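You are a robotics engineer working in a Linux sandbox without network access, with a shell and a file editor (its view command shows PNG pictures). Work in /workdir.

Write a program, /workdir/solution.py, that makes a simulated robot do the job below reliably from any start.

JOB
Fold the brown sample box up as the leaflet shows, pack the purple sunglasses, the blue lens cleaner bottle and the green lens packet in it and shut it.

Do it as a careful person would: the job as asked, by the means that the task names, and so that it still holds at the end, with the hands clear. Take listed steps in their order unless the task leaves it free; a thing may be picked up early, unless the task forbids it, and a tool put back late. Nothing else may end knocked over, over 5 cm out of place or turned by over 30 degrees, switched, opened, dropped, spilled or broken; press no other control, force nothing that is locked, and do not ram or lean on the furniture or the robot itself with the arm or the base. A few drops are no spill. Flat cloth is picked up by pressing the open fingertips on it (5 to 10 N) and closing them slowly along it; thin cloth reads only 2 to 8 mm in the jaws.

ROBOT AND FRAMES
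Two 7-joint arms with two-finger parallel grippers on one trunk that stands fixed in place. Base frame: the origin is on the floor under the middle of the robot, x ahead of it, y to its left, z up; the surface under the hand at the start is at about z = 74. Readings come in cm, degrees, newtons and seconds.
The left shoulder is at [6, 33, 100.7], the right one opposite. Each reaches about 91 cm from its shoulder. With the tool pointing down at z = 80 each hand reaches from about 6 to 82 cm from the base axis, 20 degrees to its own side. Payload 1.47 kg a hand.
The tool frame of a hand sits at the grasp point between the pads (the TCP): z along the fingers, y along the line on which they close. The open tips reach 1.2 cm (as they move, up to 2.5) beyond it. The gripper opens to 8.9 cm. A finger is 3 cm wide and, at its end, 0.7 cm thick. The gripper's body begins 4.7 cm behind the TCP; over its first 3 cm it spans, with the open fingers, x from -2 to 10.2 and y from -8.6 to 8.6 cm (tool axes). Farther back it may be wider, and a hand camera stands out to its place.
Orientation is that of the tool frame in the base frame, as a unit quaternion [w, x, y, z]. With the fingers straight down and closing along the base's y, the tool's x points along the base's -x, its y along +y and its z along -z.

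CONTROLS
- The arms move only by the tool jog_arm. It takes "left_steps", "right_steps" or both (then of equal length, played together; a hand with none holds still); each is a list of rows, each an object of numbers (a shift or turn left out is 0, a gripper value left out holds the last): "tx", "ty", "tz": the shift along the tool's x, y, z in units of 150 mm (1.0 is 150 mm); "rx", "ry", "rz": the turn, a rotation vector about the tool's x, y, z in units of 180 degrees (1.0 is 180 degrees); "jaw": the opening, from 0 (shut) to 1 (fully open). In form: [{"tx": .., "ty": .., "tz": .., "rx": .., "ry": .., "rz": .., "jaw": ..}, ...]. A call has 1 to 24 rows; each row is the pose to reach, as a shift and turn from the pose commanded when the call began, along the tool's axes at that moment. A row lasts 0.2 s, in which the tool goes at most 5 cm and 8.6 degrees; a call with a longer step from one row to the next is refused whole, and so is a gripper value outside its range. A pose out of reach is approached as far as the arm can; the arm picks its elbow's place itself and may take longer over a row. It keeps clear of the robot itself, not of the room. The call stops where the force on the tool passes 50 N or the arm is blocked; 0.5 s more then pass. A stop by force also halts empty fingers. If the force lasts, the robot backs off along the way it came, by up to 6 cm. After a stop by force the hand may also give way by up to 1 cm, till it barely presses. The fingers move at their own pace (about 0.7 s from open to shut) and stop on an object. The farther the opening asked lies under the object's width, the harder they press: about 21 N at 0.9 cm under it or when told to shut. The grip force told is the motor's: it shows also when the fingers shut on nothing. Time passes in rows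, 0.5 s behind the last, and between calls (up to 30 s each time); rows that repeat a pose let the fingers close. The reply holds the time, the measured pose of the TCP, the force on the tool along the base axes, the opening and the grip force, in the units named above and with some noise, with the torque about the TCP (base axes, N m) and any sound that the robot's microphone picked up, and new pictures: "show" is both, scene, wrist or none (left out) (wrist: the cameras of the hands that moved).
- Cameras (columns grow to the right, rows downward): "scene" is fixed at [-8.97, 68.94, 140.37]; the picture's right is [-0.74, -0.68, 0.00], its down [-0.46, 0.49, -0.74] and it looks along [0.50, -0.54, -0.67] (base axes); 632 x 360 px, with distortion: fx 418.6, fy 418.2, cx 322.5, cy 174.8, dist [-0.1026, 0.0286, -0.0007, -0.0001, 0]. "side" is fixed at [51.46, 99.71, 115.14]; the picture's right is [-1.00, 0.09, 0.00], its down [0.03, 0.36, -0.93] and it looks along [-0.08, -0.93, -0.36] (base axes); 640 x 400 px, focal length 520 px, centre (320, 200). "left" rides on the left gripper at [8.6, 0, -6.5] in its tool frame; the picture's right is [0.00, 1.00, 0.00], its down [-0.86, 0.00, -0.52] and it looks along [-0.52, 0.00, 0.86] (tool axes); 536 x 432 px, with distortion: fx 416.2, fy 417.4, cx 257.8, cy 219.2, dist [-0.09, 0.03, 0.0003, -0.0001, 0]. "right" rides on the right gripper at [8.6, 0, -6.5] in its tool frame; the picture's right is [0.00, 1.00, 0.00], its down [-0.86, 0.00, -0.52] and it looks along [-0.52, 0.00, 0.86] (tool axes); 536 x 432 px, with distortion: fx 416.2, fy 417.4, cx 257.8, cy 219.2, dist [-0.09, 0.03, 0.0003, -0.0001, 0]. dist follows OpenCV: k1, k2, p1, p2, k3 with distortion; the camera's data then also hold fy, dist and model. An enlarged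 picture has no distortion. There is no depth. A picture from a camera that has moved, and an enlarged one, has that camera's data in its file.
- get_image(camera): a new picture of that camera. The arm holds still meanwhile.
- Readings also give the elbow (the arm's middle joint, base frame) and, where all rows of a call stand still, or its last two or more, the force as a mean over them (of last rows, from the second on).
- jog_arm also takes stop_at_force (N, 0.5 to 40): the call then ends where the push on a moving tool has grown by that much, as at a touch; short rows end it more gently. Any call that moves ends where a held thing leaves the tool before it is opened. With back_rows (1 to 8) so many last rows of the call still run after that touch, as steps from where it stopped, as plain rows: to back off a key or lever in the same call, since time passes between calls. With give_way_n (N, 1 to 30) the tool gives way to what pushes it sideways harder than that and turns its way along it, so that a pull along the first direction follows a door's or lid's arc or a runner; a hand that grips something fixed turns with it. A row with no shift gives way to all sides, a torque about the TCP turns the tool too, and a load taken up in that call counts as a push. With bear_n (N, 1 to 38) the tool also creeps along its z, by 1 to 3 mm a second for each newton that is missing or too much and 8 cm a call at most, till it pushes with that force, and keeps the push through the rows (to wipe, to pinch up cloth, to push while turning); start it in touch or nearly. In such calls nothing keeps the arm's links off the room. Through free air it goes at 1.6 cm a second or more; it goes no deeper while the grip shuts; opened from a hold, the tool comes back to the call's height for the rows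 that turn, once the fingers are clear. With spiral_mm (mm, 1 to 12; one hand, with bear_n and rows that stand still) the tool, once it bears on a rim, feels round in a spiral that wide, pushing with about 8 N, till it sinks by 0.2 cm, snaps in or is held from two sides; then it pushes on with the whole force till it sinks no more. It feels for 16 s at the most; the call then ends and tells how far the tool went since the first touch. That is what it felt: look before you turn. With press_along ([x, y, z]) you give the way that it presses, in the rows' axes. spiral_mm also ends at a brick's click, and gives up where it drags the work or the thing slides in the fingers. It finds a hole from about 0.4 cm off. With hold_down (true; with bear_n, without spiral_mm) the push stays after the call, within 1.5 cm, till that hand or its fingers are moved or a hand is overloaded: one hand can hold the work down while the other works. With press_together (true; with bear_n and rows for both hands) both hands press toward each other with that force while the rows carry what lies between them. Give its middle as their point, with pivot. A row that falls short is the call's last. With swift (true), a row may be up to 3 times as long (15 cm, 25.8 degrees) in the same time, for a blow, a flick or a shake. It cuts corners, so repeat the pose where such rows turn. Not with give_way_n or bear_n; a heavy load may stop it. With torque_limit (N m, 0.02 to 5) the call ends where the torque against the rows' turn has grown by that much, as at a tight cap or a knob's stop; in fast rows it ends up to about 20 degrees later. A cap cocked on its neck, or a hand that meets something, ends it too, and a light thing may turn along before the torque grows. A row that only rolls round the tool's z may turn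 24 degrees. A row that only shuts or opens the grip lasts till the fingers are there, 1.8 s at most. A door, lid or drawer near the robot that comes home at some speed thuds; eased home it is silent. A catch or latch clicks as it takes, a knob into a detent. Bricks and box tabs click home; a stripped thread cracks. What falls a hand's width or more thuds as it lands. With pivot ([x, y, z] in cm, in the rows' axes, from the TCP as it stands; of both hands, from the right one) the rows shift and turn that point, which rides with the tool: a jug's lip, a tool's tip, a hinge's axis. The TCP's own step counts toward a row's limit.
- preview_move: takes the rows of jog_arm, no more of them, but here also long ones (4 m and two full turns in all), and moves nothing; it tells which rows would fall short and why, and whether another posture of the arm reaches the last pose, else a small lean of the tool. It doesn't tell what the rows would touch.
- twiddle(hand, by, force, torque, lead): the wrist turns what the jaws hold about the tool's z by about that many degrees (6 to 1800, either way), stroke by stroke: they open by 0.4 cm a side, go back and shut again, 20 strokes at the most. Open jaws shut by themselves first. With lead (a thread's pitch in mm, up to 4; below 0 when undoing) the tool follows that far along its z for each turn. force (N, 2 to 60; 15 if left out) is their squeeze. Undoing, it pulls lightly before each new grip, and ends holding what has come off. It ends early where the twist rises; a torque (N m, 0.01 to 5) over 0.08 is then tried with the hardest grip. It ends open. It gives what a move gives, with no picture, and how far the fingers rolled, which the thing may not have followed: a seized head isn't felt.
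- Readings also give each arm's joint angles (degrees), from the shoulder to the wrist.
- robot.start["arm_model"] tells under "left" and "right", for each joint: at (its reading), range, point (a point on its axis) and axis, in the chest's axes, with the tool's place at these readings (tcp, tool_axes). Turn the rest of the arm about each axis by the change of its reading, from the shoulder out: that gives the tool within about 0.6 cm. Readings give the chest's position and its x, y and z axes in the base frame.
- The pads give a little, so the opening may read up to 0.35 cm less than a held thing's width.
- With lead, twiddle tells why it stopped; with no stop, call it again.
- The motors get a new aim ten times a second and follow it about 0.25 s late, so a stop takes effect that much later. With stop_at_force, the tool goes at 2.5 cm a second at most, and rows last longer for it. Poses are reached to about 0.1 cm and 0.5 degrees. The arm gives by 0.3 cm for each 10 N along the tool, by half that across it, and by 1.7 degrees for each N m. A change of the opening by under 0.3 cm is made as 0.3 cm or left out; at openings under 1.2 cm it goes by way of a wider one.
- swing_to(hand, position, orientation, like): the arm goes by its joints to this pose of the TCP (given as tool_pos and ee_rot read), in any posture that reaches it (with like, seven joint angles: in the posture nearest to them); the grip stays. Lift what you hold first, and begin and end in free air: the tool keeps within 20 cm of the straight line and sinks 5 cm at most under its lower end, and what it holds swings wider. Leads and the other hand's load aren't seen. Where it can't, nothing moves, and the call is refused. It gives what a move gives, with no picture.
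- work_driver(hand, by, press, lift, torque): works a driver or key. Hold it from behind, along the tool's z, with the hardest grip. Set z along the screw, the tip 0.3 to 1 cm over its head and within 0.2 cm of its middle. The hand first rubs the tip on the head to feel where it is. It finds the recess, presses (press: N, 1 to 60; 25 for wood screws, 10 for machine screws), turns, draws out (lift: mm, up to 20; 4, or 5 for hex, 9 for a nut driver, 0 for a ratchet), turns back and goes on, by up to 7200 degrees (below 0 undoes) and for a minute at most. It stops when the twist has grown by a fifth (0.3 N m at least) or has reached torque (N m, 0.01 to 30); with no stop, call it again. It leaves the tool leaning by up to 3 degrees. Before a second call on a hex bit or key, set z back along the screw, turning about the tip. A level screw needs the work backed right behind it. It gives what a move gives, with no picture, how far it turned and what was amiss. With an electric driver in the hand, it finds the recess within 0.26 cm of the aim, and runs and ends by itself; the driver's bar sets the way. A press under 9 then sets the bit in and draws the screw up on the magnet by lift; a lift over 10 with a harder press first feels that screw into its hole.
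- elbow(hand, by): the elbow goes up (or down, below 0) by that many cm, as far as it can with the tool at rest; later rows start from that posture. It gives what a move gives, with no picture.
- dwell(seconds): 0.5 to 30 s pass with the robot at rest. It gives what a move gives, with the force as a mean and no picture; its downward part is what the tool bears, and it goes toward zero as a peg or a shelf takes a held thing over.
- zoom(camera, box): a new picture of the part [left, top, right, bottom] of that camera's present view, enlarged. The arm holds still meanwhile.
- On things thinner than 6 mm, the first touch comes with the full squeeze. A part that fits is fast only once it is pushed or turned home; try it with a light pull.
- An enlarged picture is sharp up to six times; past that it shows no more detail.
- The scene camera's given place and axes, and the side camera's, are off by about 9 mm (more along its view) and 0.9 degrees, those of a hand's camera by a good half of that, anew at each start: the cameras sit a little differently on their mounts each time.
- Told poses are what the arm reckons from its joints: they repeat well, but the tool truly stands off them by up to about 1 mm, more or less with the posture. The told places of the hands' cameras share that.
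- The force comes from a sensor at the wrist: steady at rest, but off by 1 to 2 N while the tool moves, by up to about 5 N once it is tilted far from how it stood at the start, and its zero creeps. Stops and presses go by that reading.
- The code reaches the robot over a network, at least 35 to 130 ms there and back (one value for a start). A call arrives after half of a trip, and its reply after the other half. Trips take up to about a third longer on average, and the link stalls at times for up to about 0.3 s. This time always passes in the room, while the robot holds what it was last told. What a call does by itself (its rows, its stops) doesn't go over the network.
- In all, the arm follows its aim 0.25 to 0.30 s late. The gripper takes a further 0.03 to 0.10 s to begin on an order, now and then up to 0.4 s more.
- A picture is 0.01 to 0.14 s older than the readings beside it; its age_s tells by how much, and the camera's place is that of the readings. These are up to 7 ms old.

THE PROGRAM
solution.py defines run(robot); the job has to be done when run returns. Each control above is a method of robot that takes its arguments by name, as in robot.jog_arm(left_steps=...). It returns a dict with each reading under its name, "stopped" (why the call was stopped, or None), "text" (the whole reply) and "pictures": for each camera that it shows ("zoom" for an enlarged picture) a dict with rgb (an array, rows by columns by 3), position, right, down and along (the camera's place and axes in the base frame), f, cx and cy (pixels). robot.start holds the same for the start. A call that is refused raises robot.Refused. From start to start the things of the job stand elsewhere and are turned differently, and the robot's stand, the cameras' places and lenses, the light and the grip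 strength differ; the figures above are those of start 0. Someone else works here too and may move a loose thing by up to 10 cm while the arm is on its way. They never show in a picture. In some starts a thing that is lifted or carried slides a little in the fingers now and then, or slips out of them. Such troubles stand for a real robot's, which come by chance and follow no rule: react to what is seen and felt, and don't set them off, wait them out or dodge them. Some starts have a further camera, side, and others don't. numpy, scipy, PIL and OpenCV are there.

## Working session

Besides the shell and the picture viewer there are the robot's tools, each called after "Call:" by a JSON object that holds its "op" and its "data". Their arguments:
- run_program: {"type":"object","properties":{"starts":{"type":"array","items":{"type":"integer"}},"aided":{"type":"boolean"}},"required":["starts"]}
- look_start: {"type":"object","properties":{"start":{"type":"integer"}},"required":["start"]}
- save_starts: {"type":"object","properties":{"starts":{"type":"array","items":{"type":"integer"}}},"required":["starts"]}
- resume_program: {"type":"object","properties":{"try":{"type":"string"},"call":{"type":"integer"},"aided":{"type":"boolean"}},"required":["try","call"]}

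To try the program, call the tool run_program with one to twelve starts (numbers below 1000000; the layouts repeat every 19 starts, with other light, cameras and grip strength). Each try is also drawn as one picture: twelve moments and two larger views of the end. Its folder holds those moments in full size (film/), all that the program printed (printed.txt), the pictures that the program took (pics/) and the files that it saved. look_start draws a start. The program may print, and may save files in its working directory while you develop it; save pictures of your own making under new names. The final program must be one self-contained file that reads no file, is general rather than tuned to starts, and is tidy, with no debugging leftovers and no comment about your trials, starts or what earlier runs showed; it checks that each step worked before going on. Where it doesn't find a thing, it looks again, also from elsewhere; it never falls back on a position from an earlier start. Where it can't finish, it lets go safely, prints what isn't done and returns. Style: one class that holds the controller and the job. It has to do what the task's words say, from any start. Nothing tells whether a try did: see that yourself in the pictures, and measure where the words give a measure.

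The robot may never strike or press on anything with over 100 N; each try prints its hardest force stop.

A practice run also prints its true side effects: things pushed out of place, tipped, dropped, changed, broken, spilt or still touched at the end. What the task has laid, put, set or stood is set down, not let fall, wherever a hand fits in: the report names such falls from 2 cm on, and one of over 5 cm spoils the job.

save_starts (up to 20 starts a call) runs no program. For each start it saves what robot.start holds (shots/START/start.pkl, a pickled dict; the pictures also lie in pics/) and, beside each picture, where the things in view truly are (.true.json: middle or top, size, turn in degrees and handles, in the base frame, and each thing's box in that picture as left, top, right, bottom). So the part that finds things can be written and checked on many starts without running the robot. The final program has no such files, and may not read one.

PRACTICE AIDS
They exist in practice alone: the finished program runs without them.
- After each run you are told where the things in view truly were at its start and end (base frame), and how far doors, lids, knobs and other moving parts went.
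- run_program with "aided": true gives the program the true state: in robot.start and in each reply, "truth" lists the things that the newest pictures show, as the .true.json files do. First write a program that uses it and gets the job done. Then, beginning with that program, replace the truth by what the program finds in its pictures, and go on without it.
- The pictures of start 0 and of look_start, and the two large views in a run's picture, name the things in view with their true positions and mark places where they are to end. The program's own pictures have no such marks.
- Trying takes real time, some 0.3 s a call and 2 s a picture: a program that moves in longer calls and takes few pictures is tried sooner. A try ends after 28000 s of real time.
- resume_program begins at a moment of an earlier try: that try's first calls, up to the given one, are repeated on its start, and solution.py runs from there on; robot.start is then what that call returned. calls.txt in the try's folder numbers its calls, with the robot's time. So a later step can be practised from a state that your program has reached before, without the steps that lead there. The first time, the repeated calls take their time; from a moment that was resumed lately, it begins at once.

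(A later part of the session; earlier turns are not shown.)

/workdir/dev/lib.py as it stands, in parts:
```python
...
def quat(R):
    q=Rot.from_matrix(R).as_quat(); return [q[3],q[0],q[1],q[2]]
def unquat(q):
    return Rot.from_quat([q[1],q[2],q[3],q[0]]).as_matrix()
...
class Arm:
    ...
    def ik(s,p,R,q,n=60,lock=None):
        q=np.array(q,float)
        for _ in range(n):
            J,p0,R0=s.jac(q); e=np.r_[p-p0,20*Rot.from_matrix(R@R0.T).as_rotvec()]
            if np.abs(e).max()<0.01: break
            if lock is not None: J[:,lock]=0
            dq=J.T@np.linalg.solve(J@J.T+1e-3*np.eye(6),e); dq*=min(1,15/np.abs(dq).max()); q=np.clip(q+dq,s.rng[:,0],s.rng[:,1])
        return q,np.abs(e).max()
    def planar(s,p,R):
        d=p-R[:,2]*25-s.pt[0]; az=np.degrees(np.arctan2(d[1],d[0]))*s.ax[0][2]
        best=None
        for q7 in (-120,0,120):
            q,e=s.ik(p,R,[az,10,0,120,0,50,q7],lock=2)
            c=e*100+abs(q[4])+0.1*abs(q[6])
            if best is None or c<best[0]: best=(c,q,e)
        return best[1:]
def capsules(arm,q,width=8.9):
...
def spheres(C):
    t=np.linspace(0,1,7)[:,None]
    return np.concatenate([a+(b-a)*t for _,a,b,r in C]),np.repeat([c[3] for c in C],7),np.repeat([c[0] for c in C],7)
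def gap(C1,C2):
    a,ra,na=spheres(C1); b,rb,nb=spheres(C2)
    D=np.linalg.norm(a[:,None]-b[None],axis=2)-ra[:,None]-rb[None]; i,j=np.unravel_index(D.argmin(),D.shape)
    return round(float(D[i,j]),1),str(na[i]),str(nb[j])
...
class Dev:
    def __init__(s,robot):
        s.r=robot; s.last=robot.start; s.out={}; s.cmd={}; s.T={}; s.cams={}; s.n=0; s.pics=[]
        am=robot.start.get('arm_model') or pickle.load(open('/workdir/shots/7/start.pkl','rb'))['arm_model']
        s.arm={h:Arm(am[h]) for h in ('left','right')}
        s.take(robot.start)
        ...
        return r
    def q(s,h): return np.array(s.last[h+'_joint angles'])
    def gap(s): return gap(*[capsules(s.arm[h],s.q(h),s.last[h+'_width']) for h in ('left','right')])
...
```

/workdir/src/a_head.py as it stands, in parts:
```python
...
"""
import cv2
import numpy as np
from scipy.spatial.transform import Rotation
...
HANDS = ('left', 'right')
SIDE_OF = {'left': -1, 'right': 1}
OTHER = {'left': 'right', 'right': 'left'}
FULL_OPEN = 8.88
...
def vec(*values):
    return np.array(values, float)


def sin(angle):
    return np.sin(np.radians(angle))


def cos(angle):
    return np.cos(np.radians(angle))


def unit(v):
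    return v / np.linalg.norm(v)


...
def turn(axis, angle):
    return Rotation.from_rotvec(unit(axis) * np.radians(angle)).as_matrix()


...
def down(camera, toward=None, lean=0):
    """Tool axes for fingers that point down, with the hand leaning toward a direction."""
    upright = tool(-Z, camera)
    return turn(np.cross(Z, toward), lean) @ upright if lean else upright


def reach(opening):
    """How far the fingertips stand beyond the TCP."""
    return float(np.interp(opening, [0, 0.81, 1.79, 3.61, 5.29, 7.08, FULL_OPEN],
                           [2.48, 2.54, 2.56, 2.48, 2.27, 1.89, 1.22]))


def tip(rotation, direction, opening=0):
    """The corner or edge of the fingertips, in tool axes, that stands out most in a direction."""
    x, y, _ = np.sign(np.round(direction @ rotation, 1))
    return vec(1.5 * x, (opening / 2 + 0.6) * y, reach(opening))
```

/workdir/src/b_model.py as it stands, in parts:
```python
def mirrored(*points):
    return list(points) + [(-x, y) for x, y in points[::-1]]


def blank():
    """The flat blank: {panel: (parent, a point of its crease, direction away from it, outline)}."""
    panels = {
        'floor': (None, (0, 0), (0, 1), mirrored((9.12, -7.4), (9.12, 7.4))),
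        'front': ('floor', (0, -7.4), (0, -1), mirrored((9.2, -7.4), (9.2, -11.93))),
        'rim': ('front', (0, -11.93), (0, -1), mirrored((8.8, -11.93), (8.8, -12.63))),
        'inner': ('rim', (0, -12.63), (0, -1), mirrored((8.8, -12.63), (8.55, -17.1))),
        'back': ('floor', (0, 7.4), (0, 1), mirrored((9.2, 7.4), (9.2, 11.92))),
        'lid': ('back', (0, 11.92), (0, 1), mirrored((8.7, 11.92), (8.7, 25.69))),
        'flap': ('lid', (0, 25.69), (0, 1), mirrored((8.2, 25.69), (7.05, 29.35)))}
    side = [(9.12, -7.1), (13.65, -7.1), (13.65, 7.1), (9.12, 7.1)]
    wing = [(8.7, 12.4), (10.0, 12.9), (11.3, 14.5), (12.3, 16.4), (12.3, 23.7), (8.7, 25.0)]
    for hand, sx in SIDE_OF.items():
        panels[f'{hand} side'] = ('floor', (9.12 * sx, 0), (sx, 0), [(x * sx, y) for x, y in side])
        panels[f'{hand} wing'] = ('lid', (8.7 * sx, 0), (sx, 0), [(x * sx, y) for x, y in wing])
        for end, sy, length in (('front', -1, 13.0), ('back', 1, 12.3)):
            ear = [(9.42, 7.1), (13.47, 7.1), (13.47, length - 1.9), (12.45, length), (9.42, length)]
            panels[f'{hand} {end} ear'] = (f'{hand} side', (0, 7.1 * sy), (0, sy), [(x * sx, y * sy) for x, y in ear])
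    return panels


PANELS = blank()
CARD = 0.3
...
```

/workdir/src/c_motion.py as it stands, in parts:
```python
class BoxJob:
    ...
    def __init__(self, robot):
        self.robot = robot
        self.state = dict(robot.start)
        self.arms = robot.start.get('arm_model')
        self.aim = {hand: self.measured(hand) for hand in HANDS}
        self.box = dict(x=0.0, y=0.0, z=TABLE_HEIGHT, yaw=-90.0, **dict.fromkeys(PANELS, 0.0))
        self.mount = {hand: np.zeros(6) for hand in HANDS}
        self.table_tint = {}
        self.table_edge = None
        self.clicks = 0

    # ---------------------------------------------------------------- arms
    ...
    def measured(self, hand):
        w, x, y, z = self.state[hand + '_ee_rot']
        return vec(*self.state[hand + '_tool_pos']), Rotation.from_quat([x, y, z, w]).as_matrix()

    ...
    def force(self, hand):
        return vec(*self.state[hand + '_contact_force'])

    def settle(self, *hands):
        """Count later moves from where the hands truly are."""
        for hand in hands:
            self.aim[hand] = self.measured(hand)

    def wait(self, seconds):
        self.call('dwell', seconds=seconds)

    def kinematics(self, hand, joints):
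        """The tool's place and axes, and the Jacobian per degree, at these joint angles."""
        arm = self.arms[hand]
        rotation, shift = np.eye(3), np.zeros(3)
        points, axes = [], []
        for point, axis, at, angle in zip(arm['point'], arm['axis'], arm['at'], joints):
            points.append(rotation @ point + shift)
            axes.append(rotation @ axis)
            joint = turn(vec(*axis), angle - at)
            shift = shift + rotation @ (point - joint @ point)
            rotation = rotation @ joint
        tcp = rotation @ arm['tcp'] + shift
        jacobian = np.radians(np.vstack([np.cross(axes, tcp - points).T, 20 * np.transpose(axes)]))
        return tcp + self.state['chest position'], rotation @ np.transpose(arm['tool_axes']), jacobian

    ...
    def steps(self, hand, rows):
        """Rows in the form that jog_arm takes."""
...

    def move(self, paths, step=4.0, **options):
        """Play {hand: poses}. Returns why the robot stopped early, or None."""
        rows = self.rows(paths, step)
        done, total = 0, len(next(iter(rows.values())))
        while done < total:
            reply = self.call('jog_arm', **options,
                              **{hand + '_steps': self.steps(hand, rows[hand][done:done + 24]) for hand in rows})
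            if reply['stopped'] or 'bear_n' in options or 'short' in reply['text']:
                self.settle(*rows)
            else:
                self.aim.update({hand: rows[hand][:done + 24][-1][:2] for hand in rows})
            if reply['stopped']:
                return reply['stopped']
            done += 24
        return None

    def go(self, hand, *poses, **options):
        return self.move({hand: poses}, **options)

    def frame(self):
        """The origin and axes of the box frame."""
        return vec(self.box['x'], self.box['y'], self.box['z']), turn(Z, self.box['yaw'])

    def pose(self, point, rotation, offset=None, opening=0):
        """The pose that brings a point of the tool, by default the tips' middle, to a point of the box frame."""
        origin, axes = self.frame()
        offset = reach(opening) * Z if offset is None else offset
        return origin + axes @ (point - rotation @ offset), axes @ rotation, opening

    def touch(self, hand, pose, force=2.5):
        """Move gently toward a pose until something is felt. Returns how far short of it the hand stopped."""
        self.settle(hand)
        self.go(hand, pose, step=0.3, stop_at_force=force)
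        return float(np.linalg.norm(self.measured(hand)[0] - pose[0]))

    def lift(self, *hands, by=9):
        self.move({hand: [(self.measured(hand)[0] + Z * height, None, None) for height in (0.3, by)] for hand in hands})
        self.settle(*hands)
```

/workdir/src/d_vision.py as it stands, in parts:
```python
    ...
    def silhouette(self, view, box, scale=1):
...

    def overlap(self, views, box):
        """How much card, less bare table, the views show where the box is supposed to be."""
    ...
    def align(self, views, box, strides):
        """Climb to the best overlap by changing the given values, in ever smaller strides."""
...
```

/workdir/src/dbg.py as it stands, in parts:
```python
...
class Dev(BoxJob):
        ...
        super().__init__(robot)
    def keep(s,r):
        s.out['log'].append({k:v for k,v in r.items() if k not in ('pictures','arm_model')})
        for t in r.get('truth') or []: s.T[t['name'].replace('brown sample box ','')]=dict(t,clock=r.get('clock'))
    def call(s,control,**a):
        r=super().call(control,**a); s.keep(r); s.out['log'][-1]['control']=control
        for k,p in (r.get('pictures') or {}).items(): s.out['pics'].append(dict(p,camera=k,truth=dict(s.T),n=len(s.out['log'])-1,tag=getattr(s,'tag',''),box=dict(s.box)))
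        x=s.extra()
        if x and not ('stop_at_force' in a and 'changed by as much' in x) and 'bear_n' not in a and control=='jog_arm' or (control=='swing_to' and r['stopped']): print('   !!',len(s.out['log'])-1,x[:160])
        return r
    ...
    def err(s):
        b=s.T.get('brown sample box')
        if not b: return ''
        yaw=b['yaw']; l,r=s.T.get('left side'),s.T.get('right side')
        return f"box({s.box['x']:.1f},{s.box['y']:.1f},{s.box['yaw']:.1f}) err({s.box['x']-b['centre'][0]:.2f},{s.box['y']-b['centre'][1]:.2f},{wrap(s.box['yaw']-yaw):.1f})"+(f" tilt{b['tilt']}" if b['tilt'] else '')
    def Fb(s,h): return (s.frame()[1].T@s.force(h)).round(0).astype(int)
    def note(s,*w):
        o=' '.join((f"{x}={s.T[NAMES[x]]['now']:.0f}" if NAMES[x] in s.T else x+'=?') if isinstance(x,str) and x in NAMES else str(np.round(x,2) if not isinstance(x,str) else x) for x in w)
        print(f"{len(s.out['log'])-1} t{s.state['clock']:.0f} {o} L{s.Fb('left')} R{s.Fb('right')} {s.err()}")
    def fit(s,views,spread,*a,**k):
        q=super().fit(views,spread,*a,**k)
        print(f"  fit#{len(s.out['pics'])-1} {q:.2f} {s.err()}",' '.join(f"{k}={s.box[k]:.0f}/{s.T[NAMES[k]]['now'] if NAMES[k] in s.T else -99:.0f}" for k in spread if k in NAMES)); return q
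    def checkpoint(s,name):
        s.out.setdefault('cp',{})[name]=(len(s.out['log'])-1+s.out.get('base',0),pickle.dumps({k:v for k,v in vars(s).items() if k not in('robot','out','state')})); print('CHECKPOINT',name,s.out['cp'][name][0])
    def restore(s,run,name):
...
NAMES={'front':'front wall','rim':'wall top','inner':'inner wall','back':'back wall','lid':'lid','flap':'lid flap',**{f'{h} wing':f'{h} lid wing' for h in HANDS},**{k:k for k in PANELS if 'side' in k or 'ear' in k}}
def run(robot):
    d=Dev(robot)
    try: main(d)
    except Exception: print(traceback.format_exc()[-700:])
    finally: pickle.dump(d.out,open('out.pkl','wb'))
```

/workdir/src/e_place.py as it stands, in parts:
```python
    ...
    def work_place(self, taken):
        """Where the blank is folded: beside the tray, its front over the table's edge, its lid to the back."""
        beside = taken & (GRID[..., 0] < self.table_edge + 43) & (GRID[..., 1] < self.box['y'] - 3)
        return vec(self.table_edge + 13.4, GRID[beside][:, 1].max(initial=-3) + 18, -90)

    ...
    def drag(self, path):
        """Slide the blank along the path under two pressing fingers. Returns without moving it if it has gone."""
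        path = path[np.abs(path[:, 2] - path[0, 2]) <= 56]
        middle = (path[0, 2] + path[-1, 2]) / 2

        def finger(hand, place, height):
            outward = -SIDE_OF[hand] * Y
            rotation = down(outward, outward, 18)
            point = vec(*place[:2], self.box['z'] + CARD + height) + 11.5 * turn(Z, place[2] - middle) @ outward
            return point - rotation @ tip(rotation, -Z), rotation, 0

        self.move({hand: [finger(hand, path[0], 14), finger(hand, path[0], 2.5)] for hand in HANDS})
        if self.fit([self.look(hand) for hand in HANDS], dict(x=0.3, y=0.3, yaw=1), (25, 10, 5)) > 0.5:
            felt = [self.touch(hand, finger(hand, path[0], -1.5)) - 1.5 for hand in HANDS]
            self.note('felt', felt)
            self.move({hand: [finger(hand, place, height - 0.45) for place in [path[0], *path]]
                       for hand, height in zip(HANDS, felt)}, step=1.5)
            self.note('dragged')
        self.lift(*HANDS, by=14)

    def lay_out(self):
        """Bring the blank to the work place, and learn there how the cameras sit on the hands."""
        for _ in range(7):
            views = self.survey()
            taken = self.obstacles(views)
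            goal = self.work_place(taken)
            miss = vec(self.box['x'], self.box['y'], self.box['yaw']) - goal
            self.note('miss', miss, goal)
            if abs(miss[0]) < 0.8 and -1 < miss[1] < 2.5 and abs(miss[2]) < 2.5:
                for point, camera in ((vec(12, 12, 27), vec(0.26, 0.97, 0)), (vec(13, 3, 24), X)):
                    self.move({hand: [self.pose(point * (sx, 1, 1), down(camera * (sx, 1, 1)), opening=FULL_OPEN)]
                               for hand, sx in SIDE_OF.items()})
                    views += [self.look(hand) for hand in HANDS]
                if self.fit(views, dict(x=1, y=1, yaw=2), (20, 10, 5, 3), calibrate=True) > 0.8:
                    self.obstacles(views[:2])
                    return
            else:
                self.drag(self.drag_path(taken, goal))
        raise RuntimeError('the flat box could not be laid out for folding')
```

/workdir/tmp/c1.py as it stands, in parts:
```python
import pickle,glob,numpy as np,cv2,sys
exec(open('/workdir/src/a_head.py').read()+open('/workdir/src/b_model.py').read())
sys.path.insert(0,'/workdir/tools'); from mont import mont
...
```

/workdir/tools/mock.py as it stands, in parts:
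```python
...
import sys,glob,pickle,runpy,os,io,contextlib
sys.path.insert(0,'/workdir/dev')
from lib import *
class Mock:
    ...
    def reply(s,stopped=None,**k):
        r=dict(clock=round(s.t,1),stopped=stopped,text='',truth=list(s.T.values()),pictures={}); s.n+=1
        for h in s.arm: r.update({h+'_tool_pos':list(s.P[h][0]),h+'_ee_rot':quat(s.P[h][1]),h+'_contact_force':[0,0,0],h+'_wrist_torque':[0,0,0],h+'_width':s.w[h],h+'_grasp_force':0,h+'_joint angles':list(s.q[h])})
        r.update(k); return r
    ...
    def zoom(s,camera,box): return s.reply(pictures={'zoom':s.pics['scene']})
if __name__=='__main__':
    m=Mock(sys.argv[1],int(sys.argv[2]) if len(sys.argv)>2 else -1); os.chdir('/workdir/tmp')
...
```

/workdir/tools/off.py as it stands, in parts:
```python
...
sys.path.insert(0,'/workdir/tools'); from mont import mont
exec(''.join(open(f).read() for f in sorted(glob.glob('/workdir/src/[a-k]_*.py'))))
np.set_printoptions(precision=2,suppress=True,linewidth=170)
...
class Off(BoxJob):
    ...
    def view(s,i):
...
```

```bash
cd /workdir && python3 - <<'E'
s=open('src/b_model.py').read()
s=s.replace("13.47","13.45").replace("('back', 1, 12.3)","('back', 1, 12.27)").replace("(12.3, 16.4), (12.3, 23.7)","(12.36, 16.55), (12.36, 23.7)").replace("mirrored((8.8, -12.63), (8.55, -17.1))","mirrored((8.83, -12.63), (8.58, -17.1))").replace("(12.45, length)","(12.42, length)")
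open('src/b_model.py','w').write(s)

s=open('src/c_motion.py').read()
old=s[s.index("    def move(self"):s.index("    def go(self")]
new='''    def move(self, paths, step=4.0, carrying=False, **options):
        """Play {hand: poses}. Returns why the robot stopped early, or None.

        Card that springs off a finger stops the robot like a dropped thing; unless carrying, it goes on.
        """
        rows = self.rows(paths, step)
        done, total, restarts = 0, len(next(iter(rows.values()))), 0
        while done < total:
            reply = self.call('jog_arm', **options,
                              **{hand + '_steps': self.steps(hand, rows[hand][done:done + 24]) for hand in rows})
            stopped = reply['stopped']
            if not (stopped or 'bear_n' in options or 'short' in reply['text']):
                self.aim.update({hand: rows[hand][:done + 24][-1][:2] for hand in rows})
                done += 24
                continue
            self.settle(*rows)
            row = re.search(r'row (\\d+)', stopped or '')
            if row and 'held thing' in stopped and not carrying and restarts < 3:
                done, restarts = done + int(row.group(1)) - 1, restarts + 1
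            elif stopped:
                return stopped
            else:
                done += 24
            if done < total:
                lead = self.rows({hand: [rows[hand][done]] for hand in rows}, step)
                rows = {hand: lead[hand] + rows[hand][done + 1:] for hand in rows}
                done, total = 0, len(next(iter(rows.values())))
        return None

'''
s=s.replace(old,new)
s=s.replace('''    def lift(self''','''    def felt(self, hand, zero):
        """The force on a hand in the box frame, less an earlier reading."""
        return self.frame()[1].T @ (self.force(hand) - zero)

    def bear(self, hand, force, shift=0):
        """Press straight down with this force and keep pressing until the hand is moved again."""
        position, rotation = self.aim[hand]
        self.go(hand, *[(position + shift, None, None)] * 4, bear_n=force, hold_down=True, press_along=(-rotation[2]).tolist())

    def lift(self''')
open('src/c_motion.py','w').write(s)
s=open('src/a_head.py').read()
s=s.replace('import cv2\n','import re\n\nimport cv2\n')
open('src/a_head.py','w').write(s)

s=open('src/d_vision.py').read()
s+='''    def covered(self, views):
        """The share of card among the card and bare table that the views show where the box should be."""
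        masks = [self.silhouette(view, self.box) > 0 for view in views]
        card, table = (sum(float(view[key][mask].sum()) for view, mask in zip(views, masks)) for key in ('card', 'table'))
        return card / (card + table + 1)

    def track(self, views, fresh=()):
        """Find the box near where it was, and the panels named as fresh at whatever angle they stand."""
        before = self.box
        loose = [name for name in PANELS if name in fresh or before[name] and name not in self.locked]
        for stride in (0.5, 4):
            box, _ = self.align(views, before, dict(x=stride, y=stride, yaw=2 * stride))
            for name in fresh:
                box = max(({**box, name: angle} for angle in range(0, 131, 10)),
                          key=lambda trial: self.overlap(views, trial) - 0.1 * abs(trial[name] - before[name]))
            self.box = dict(self.align(views, box, dict(x=0.5, y=0.5, yaw=1, **dict.fromkeys(loose, 8)))[0])
            if self.fit(views, dict(x=1, y=1, yaw=2, **dict.fromkeys(loose, 8))) > 0.75:
                return True
        self.box = before
        return False

    def inspect(self, *fresh):
        """Look at the box from above with both hands, and from farther off if it is not where it was."""
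        for point in (vec(13, 4, 24), vec(22, 4, 38), vec(17, -2, 34)):
            self.move({hand: [self.pose(point * (sx, 1, 1), down(sx * X), opening=FULL_OPEN)] for hand, sx in SIDE_OF.items()})
            self.settle(*HANDS)
            if self.track([self.look(hand) for hand in HANDS], fresh):
                return
        raise RuntimeError('the box was lost from sight')

'''
open('src/d_vision.py','w').write(s)
s=open('src/c_motion.py').read()
s=s.replace("        self.clicks = 0\n","        self.locked = set()\n        self.clicks = 0\n")
open('src/c_motion.py','w').write(s)

s=open('src/e_place.py').read()
s=s.replace("self.table_edge + 13.4","self.table_edge + 14.6")
s=s.replace("if self.fit([self.look(hand) for hand in HANDS], dict(x=0.3, y=0.3, yaw=1), (25, 10, 5)) > 0.5:","if self.covered([self.look(hand) for hand in HANDS]) > 0.93:")
s=s.replace("""            self.note('felt', felt)
            self.move({hand: [finger(hand, place, height - 0.45) for place in [path[0], *path]]
""","""            lag = path[-1] - path[0]
            lag *= 0.08 + 0.4 / np.linalg.norm(lag * (1, 1, 0.2))
            self.move({hand: [finger(hand, place, height - 0.9) for place in [path[0], *path[::2], path[-1] + lag]]
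""")
s=s.replace("abs(miss[2]) < 2.5","abs(miss[2]) < 3")
open('src/e_place.py','w').write(s)
E
cat > src/f_tray.py <<'E'
    # ---------------------------------------------------------------- folding the tray of the box

    def hold_floor(self, hand, point=None, toward=None, lean=15):
        """Pin the floor down with one hand while the other, from above, checks that the box has stayed."""
        outward = SIDE_OF[hand] * X
        point = 3.9 * outward if point is None else point
        toward = outward if toward is None else unit(toward)
        rotation = down(toward, toward, lean)
        for _ in range(3):
            above, near, on = (self.pose(point + Z * (CARD + height), rotation, tip(rotation, -Z)) for height in (14, 1, 0))
            if not self.go(hand, above, near):
                self.settle(hand)
                zero = self.force(hand)
                inward = unit((self.arms[hand]['point'][0] - on[0]) * (1, 1, 0))
                self.go(hand, on, (on[0] - 0.8 * Z + 0.3 * inward, None, None), step=0.4)
                self.bear(hand, 28, (self.force(hand) - zero) * (1, 1, 0) / 20)
                self.note('hold', self.felt(hand, zero))
                before = dict(self.box)
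                if self.fit([self.look(OTHER[hand])], dict(x=0.3, y=0.3, yaw=0.6), (8, 4)) > 0.7:
                    return
                self.box = before
            self.lift(hand, by=14)
            self.inspect()
        raise RuntimeError('the box could not be held down')

    def fold_side(self, hand):
        """Raise a side wall by its edge and bend it well past upright, so that it stays standing."""
        outward, name = SIDE_OF[hand] * X, f'{hand} side'

        def nose(distance, height, lean=0):
            rotation = down(Y, outward, lean)
            return self.pose(distance * outward + height * Z, rotation, tip(rotation, -outward))

        self.go(hand, nose(14.6, 12), nose(14.6, 1))
        zero = self.force(hand)
        level = self.touch(hand, nose(14.6, -1), 2) - 1
        self.go(hand, nose(14.6, level + 0.4))
        self.settle(hand)
        if self.box[name] < 6:
            self.go(hand, nose(14.2, level - 0.1), nose(13.0, level - 0.1), step=0.4)
            radius = 3.88 - np.clip((10 - self.felt(hand, zero) @ outward) / 14, -0.2, 0.4)
            self.note('push', level, radius, self.felt(hand, zero))
            self.go(hand, *[nose(9.12 + radius * cos(angle), level + 4.2 * sin(angle)) for angle in (0, 2, 5, 10, 15, 22, 30, 35)])
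            caught = self.felt(hand, zero) @ outward > 4
            self.note('prised', name, self.felt(hand, zero))
            self.go(hand, nose(12.8, level + 1), nose(15, level + 1), nose(14.3, level + 0.1))
            if not caught:
                return self.go(hand, nose(15, 14))

        def rising(angle):
            distance = 9.12 + 4.53 * cos(angle) + 0.15 * sin(angle) - np.interp(angle, [10, 45, 90], [0.45, 0.3, 0.1])
            return nose(distance, level + max(0.1, 4.53 * sin(angle) - 0.15 * cos(angle) - 0.5), angle / 9)

        def bending(angle):
            return nose(9.12 + 3.7 * cos(angle) + 0.15 * sin(angle), 0.15 + 3.7 * sin(angle) - 0.15 * cos(angle), 15)

        self.go(hand, *map(rising, (8, 14, 22, 30, 40, 50, 60, 70, 80, 90)), *map(bending, np.linspace(95, 162, 9)))
        self.note('bent', name, f'{hand} front ear', f'{hand} back ear', self.felt(hand, zero))
        self.wait(6)
        self.go(hand, *map(bending, np.linspace(162, 60, 8)), nose(12.5, 3.5, 15), nose(12.5, 14, 15))
        self.box[name] = 84.0

    def fold_ear(self, hand, end):
        """Sweep an ear round its upright crease until it nearly lies on its side wall."""
        sx, sy, name = SIDE_OF[hand], 1 if end == 'back' else -1, f'{hand} {end} ear'
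        rotation, side = down(Y, sx * X, 10), max(self.box[f'{hand} side'], 86)
        crease, inward = vec(sx * cos(side), 0, sin(side)), vec(-sx * sin(side), 0, cos(side))

        def behind(angle, gap=0, rise=0):
            outer = sy * Y * sin(angle) - inward * cos(angle)
            point = vec(sx * 9.12, sy * 7.1, 0.15) + 3.8 * (sy * Y * cos(angle) + inward * sin(angle))
            point += outer * (CARD / 2 + girth(rotation, outer) + gap)
            return self.pose(point + crease * (1.8 - point[2]) / crease[2] + rise * Z, rotation)

        first = min(self.box[name], 60) - 5
        self.go(hand, behind(first, 1.5, 7), behind(first, 1.5), *map(behind, np.linspace(first, 160, 15)))
        self.note('ear', name, f'{hand} side')
        self.wait(6)
        self.go(hand, *map(behind, np.linspace(160, 65, 7)), behind(65, 0, 7))
        self.box[name] = 92.0

    def fold_sides(self):
        for hand in HANDS:
            for _ in range(4):
                self.hold_floor(OTHER[hand])
                self.fold_side(hand)
                self.lift(OTHER[hand], by=14)
                self.inspect(f'{hand} side')
                if self.box[f'{hand} side'] > 65:
                    break
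            else:
                raise RuntimeError(f'the {hand} side wall does not stand')

    def fold_ears(self):
        for hand in HANDS:
            ends = ['front', 'back']
            for _ in range(3):
                self.hold_floor(OTHER[hand])
                for end in ends:
                    self.fold_ear(hand, end)
                self.lift(*HANDS, by=10)
                self.inspect(*[f'{hand} {end} ear' for end in ends])
                ends = [end for end in ends if self.box[f'{hand} {end} ear'] < 82]
                if not ends:
                    break
            else:
                raise RuntimeError(f'an ear of the {hand} side wall is not folded in')

    def roll_front(self):
        """Lift the front wall from beyond the table's edge and roll its inner half over the ears."""
        def nose(y, z, lean=0):
            rotation = down(X, -Y, lean)
            return self.pose(vec(2, y, z), rotation, vec(0, -0.6 * np.sign(-rotation[1, 1]), reach(0)))

        def rising(angle, gap=0):
            lean, depth = np.interp(angle, [10, 70], [20, 0]), np.interp(angle, [70, 90], [2, 0.8])
            press = np.interp(angle, [10, 45, 90], [0.45, 0.3, 0.1]) - np.interp(angle, [78, 90], [0.68, 0]) - gap
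            edge = vec(0, -7.4 - 9.7 * cos(angle) - 0.15 * sin(angle), 0.15 + 9.7 * sin(angle) - 0.15 * cos(angle))
            _, y, z = edge + turn(X, lean) @ vec(0, press, -depth)
            return nose(y, z, lean)

        def tipping(angle):
            return nose(4.5 * sin(angle) - 7.4 - 0.15 * cos(angle), 4.68 + 4.5 * cos(angle) + 0.15 * sin(angle))

        def astride(y, z, opening):
            return self.pose(vec(2, y - opening / 2, z), down(X), opening=opening)

        def lowering(angle):
            y = -6.7 + 3.2 * cos(angle) + 0.15 * sin(angle)
            return astride(y, 4.68 - 3.2 * sin(angle) + 0.15 * cos(angle), 7.55 + y + np.interp(angle, [0, 30, 60], [0.6, 0.3, 0]))

        names = ('front', 'rim', 'inner', 'left side', 'left front ear', 'right side', 'right front ear')
        first = max(self.box['front'] - 8, 0)
        position, rotation, _ = rising(first, 2.5)
        self.go('right', (position + 14 * Z, rotation, 0), rising(first, 2.5), rising(first, 0.6))
        self.settle('right')
        self.go('right', rising(first), step=0.3)
        self.note('set', *names)
        for part in ((0.6, 1.5, 3, 5, 8, 12), (17, 23, 30, 38, 46), (54, 62, 70), (78, 84, 90)):
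            self.go('right', *[rising(first + (90 - first) * angle / 90) for angle in part])
            self.note('rising', *names)
        self.go('right', *map(tipping, (8, 15, 22, 30, 40, 50, 60, 70, 78)))
        self.note('tipped', *names)
        self.go('right', *[astride(-3.55, 5.75, opening) for opening in (1.2, 2.4, 3.6, 4.8, 4.8)])
        for part in ((0, 10, 20, 30), (40, 50), (60, 70, 80)):
            self.go('right', *map(lowering, part))
            self.note('low', *names)
        self.go('right', *[astride(-6.55, 1.5, 1)] * 3)
        self.go('right', (None, None, 0))
        self.note('pinch', *names, self.opening('right'))

    def press_rim(self):
        """Press the pinched front wall's rim and ease the pinch, so that the tabs go into their slots."""
        rotation = down(Y, -X, 42)
        above = self.pose(vec(-13, -3, 10), rotation)
        rim = [self.pose(vec(-6.8, -6.8, z), rotation, tip(rotation, -Z)) for z in (8, 5.6, 4.7, 4.4, 4.1)]
        self.go('left', above, *rim[:2])
        self.settle('left')
        self.go('left', *rim[2:], step=0.2)
        for opening in (1.3, 1.6, 0, 1.3):
            self.go('right', *[(None, None, opening)] * 3)
            self.note('ease', self.clicks, 'front', 'rim', 'inner')
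            if self.clicks >= 2:
                break
        self.go('left', rim[0], above)

    def fold_front(self):
        self.hold_floor('left', vec(-3.5, 4.5, 0), vec(-1, 1, 0), 30)
        self.roll_front()
        self.lift('left')
        self.press_rim()
        self.go('right', (None, None, 3.6))
        self.lift(*HANDS, by=10)
        self.box.update({'front': 89.5, 'rim': 81, 'inner': 98, 'left side': 89, 'right side': 89,
                         'left front ear': 90, 'right front ear': 90})
        self.locked |= {'rim', 'inner', 'left side', 'right side', 'left front ear', 'right front ear'}
        self.inspect('front')

E
python3 - <<'E'
s=open('/workdir/src/a_head.py').read()
s+='''
def girth(rotation, direction):
    """How far the shut fingers stand out from their axis in a direction."""
    x, y, _ = np.abs(direction @ rotation)
    return max(1.5 * x + 0.6 * y, 0.75 * x + 1.28 * y)

'''
open('/workdir/src/a_head.py','w').write(s)
s=open('/workdir/src/dbg.py').read()
s=s.replace("""        print(f"{len(s.out['log'])-1} t{""","""        s.say(f"{len(s.out['log'])-1} t{""").replace("""        print(f"  fit#""","""        s.say(f"  fit#""").replace("print('   !!'","s.say('   !!'").replace("print('CHECKPOINT'","s.say('CHECKPOINT'")
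s=s.replace("    def keep(s,r):","""    def say(s,*a):
        with open('log.txt','a') as f: print(*a,file=f)
    def keep(s,r):""")
s=s.replace("except Exception: print(traceback.format_exc()[-700:])","except Exception as e: d.say(traceback.format_exc()[-600:]); print(repr(e))")
s=s.replace("""f"{x}={s.T[NAMES[x]]['now']:.0f}" if""","""f"{short(x)}={s.T[NAMES[x]]['now']:.0f}" if""").replace("""f"{k}={s.box[k]:.0f}/""","""f"{short(k)}={s.box[k]:.0f}/""")
s=s.replace("def run(robot):","def short(k): return ''.join(w[0] for w in k.split()) if ' ' in k else k\ndef run(robot):")
s=s.replace("""box({s.box['x']:.1f},{s.box['y']:.1f},{s.box['yaw']:.1f}) err""","e").replace("str(np.round(x,2) if","str(np.round(x,2 if np.ndim(x)==0 else 1) if")
open('/workdir/src/dbg.py','w').write(s)
E
cat > tools/mock2.py <<'E'
"""kinematic dry run of stages: mock2.py 'x,y[;x,y]' stage... """
import sys,pickle,glob,os
sys.path.insert(0,'/workdir/dev')
import lib
from lib import Arm,capsules,gap,spheres,quat
from model import cloud
exec(''.join(open(f).read() for f in sorted(glob.glob('/workdir/src/[a-k]_*.py'))))
np.set_printoptions(precision=1,suppress=True,linewidth=170)
ST=pickle.load(open('/workdir/shots/7/start.pkl','rb'))
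def where():
    f=sys._getframe(); o=[]
    while f:
        if f.f_code.co_filename=='<string>' and f.f_code.co_name not in('call','move','go','swing','<module>'): o.append(f'{f.f_code.co_name}:{f.f_lineno}')
        f=f.f_back
    return '<'.join(o[:2])
class Mock:
    class Refused(Exception): pass
    def __init__(s):
        s.arm={h:Arm(ST['arm_model'][h]) for h in HANDS}; s.P={'left':(vec(45,52,116),down(Y)),'right':(vec(45,-25,116),down(-Y))}
        s.q={h:s.arm[h].planar(*s.P[h])[0] for h in HANDS}; s.w={h:8.88 for h in HANDS}; s.t=0; s.n=0; s.msg={}
        s.start={**s.reply(),'arm_model':ST['arm_model']}
    def warn(s,kind,v,txt):
        k=(where(),kind)
        if k not in s.msg or v<s.msg[k][0]: s.msg[k]=(v,txt)
    def reply(s,stopped=None):
        r={'clock':s.t,'stopped':stopped,'text':'','chest position':[0,0,100.7]}; s.n+=1
        for h in s.arm: r.update({h+'_tool_pos':list(s.P[h][0]),h+'_ee_rot':quat(s.P[h][1]),h+'_contact_force':[0,0,0],h+'_width':s.w[h],h+'_grasp_force':0,h+'_joint angles':list(s.q[h])})
        return r
    def check(s):
        C={h:capsules(s.arm[h],s.q[h],s.w[h]) for h in HANDS}
        g=gap(C['left'],C['right'])
        if g[0]<2: s.warn('gap',g[0],g)
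        for h in HANDS:
            sh=s.arm[OTHER[h]].pt[0]; g=gap(C[h],[('ped',vec(sh[0],sh[1],70),vec(sh[0],sh[1],102),8.0)])
            if g[0]<3: s.warn('ped',g[0],(h,g))
            a,r,n=spheres(C[h]); v=a[:,1]-r
            if v.min()<-45.3: s.warn('wall',v.min(),(round(v.min(),1),n[v.argmin()]))
            v=a[:,2]-r+np.where(n=='f',9,0)
            if v.min()<75: s.warn('table',v.min(),(h,round(v.min()-74,1),n[v.argmin()]))
            m=np.minimum(s.q[h]-s.arm[h].rng[:,0],s.arm[h].rng[:,1]-s.q[h])
            if m.min()<4: s.warn('limit',m.min(),(h,s.q[h].round()))
    def jog_arm(s,left_steps=None,right_steps=None,**k):
        S={h:r for h,r in (('left',left_steps),('right',right_steps)) if r}; P0=dict(s.P); n=len(next(iter(S.values()))); assert n<=24
        if 'stop_at_force' in k: n=max(1,n//2)
        for i in range(n):
            for h in S:
                r=S[h][i]; p=P0[h][0]+P0[h][1]@vec(*[r.get(a,0) for a in ('tx','ty','tz')])*15; R=P0[h][1]@Rotation.from_rotvec(vec(*[r.get(a,0) for a in ('rx','ry','rz')])*np.pi).as_matrix()
                assert np.linalg.norm(p-s.P[h][0])<5.01
                s.P[h]=(p,R); s.q[h],e=s.arm[h].ik(p,R,s.q[h])
                if e>0.1: s.warn('short',-e,(h,s.q[h].round(0),round(e,1)))
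                if 'jaw' in r: s.w[h]=r['jaw']*8.88
            s.t+=0.2; s.check()
        s.t+=0.6; return s.reply('touch' if 'stop_at_force' in k else None)
    def swing_to(s,hand,position,orientation,like=None):
        s.P[hand]=(vec(*position),lib.unquat(orientation)); q0=s.q[hand]; q,e=s.arm[hand].ik(*s.P[hand],like); s.t+=4
        if e>0.1: s.warn('swing short',-e,(hand,q.round(0),round(e,1)))
        for t in np.linspace(0,1,15): s.q[hand]=q0+(q-q0)*t; s.check()
        return s.reply()
    def dwell(s,seconds): s.t+=seconds; return s.reply()
class Dry(BoxJob):
    def look(s,h): return None
    def fit(s,*a,**k): return 1
    def track(s,*a,**k): return True
    def covered(s,*a): return 1
    def felt(s,h,z): return vec(SIDE_OF[h]*10,0,10)
if os.path.exists('/workdir/tools/stubs.py'): exec(open('/workdir/tools/stubs.py').read())
if __name__=='__main__':
    for xy in sys.argv[1].split(';'):
        m=Mock(); d=Dry(m); x,y=map(float,xy.split(',')); d.box.update(x=x,y=y); d.table_edge=x-14.6
        for st in sys.argv[2:]: exec(st if '(' in st else f'd.{st}()')
        print('==',xy,m.n,'calls',round(m.t),'s')
        for k,v in m.msg.items(): print('  ',*k,v[1])
E
python3 tools/mock2.py '34,15;34,23;44,15;44,25' inspect fold_sides fold_ears fold_front
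```

```text
== 34,15 81 calls 193 s
   fold_ear:719<fold_ears:743 limit ('left', array([  8., -65.,  -5., 181.,   6.,  63.,   4.]))
   fold_ear:719<fold_ears:743 short ('left', array([  8., -49.,  -0., 181.,  15.,  40.,  -4.]), np.float64(5.2))
   fold_ear:722<fold_ears:743 limit ('left', array([ -9., -46.,  53., 180.,  66.,  48., -17.]))
   roll_front:778<fold_front:812 short ('right', array([108.,   7., -21., 127., -24.,  48., 175.]), np.float64(6.3))
   roll_front:778<fold_front:812 limit ('right', array([ 26.,  -1.,  52., 130., -19.,  49., 175.]))
   roll_front:778<fold_front:812 table ('right', np.float64(0.8), np.str_('kn'))
== 34,23 81 calls 193 s
   fold_ear:719<fold_ears:743 limit ('left', array([ -6., -54., -23., 181., -12.,  54., -12.]))
   fold_ear:719<fold_ears:743 short ('left', array([ 10., -56., -49., 181., -40.,  50.,   8.]), np.float64(3.5))
   fold_ear:722<fold_ears:743 limit ('left', array([ 36., -70., -75., 181., -67.,  64.,  35.]))
   fold_ear:722<fold_ears:743 short ('left', array([ 36., -70., -75., 181., -67.,  64.,  35.]), np.float64(0.8))
   roll_front:778<fold_front:812 limit ('right', array([ 61.,  12.,  15., 112., -19.,  55., 175.]))
   roll_front:778<fold_front:812 short ('right', array([ 96.,  14., -17., 113., -14.,  52., 175.]), np.float64(1.0))
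   roll_front:778<fold_front:812 ped ('right', (-1.2, 'bb', 'ped'))
   roll_front:778<fold_front:812 table ('right', np.float64(0.8), np.str_('kn'))
   roll_front:780<fold_front:812 ped ('right', (-0.1, 'w3', 'ped'))
   roll_front:780<fold_front:812 limit ('right', array([124.,  44., -40., 111.,  12.,  34., 172.]))
   roll_front:783<fold_front:812 ped ('right', (-0.1, 'w3', 'ped'))
   roll_front:783<fold_front:812 limit ('right', array([124.,  43., -41., 111.,  12.,  34., 171.]))
== 44,15 81 calls 193 s
   roll_front:778<fold_front:812 limit ('right', array([ 59.,   7.,  12., 125., -26.,  45., 175.]))
   roll_front:778<fold_front:812 short ('right', array([101.,   9., -26., 126., -23.,  43., 175.]), np.float64(2.2))
   roll_front:778<fold_front:812 table ('right', np.float64(0.8), np.str_('kn'))
== 44,25 81 calls 193 s
   roll_front:778<fold_front:812 limit ('right', array([ 57.,  22.,  15., 101., -25.,  55., 175.]))
   roll_front:778<fold_front:812 short ('right', array([ 80.,  23.,  -7., 102., -18.,  51., 175.]), np.float64(0.2))
   roll_front:778<fold_front:812 ped ('right', (1.5, 'w3', 'ped'))
   roll_front:778<fold_front:812 table ('right', np.float64(0.8), np.str_('kn'))
   roll_front:780<fold_front:812 limit ('right', array([ 99.,  43., -26., 103.,  -3.,  33., 173.]))
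   roll_front:783<fold_front:812 limit ('right', array([ 99.,  43., -26., 103.,  -3.,  33., 172.]))
```

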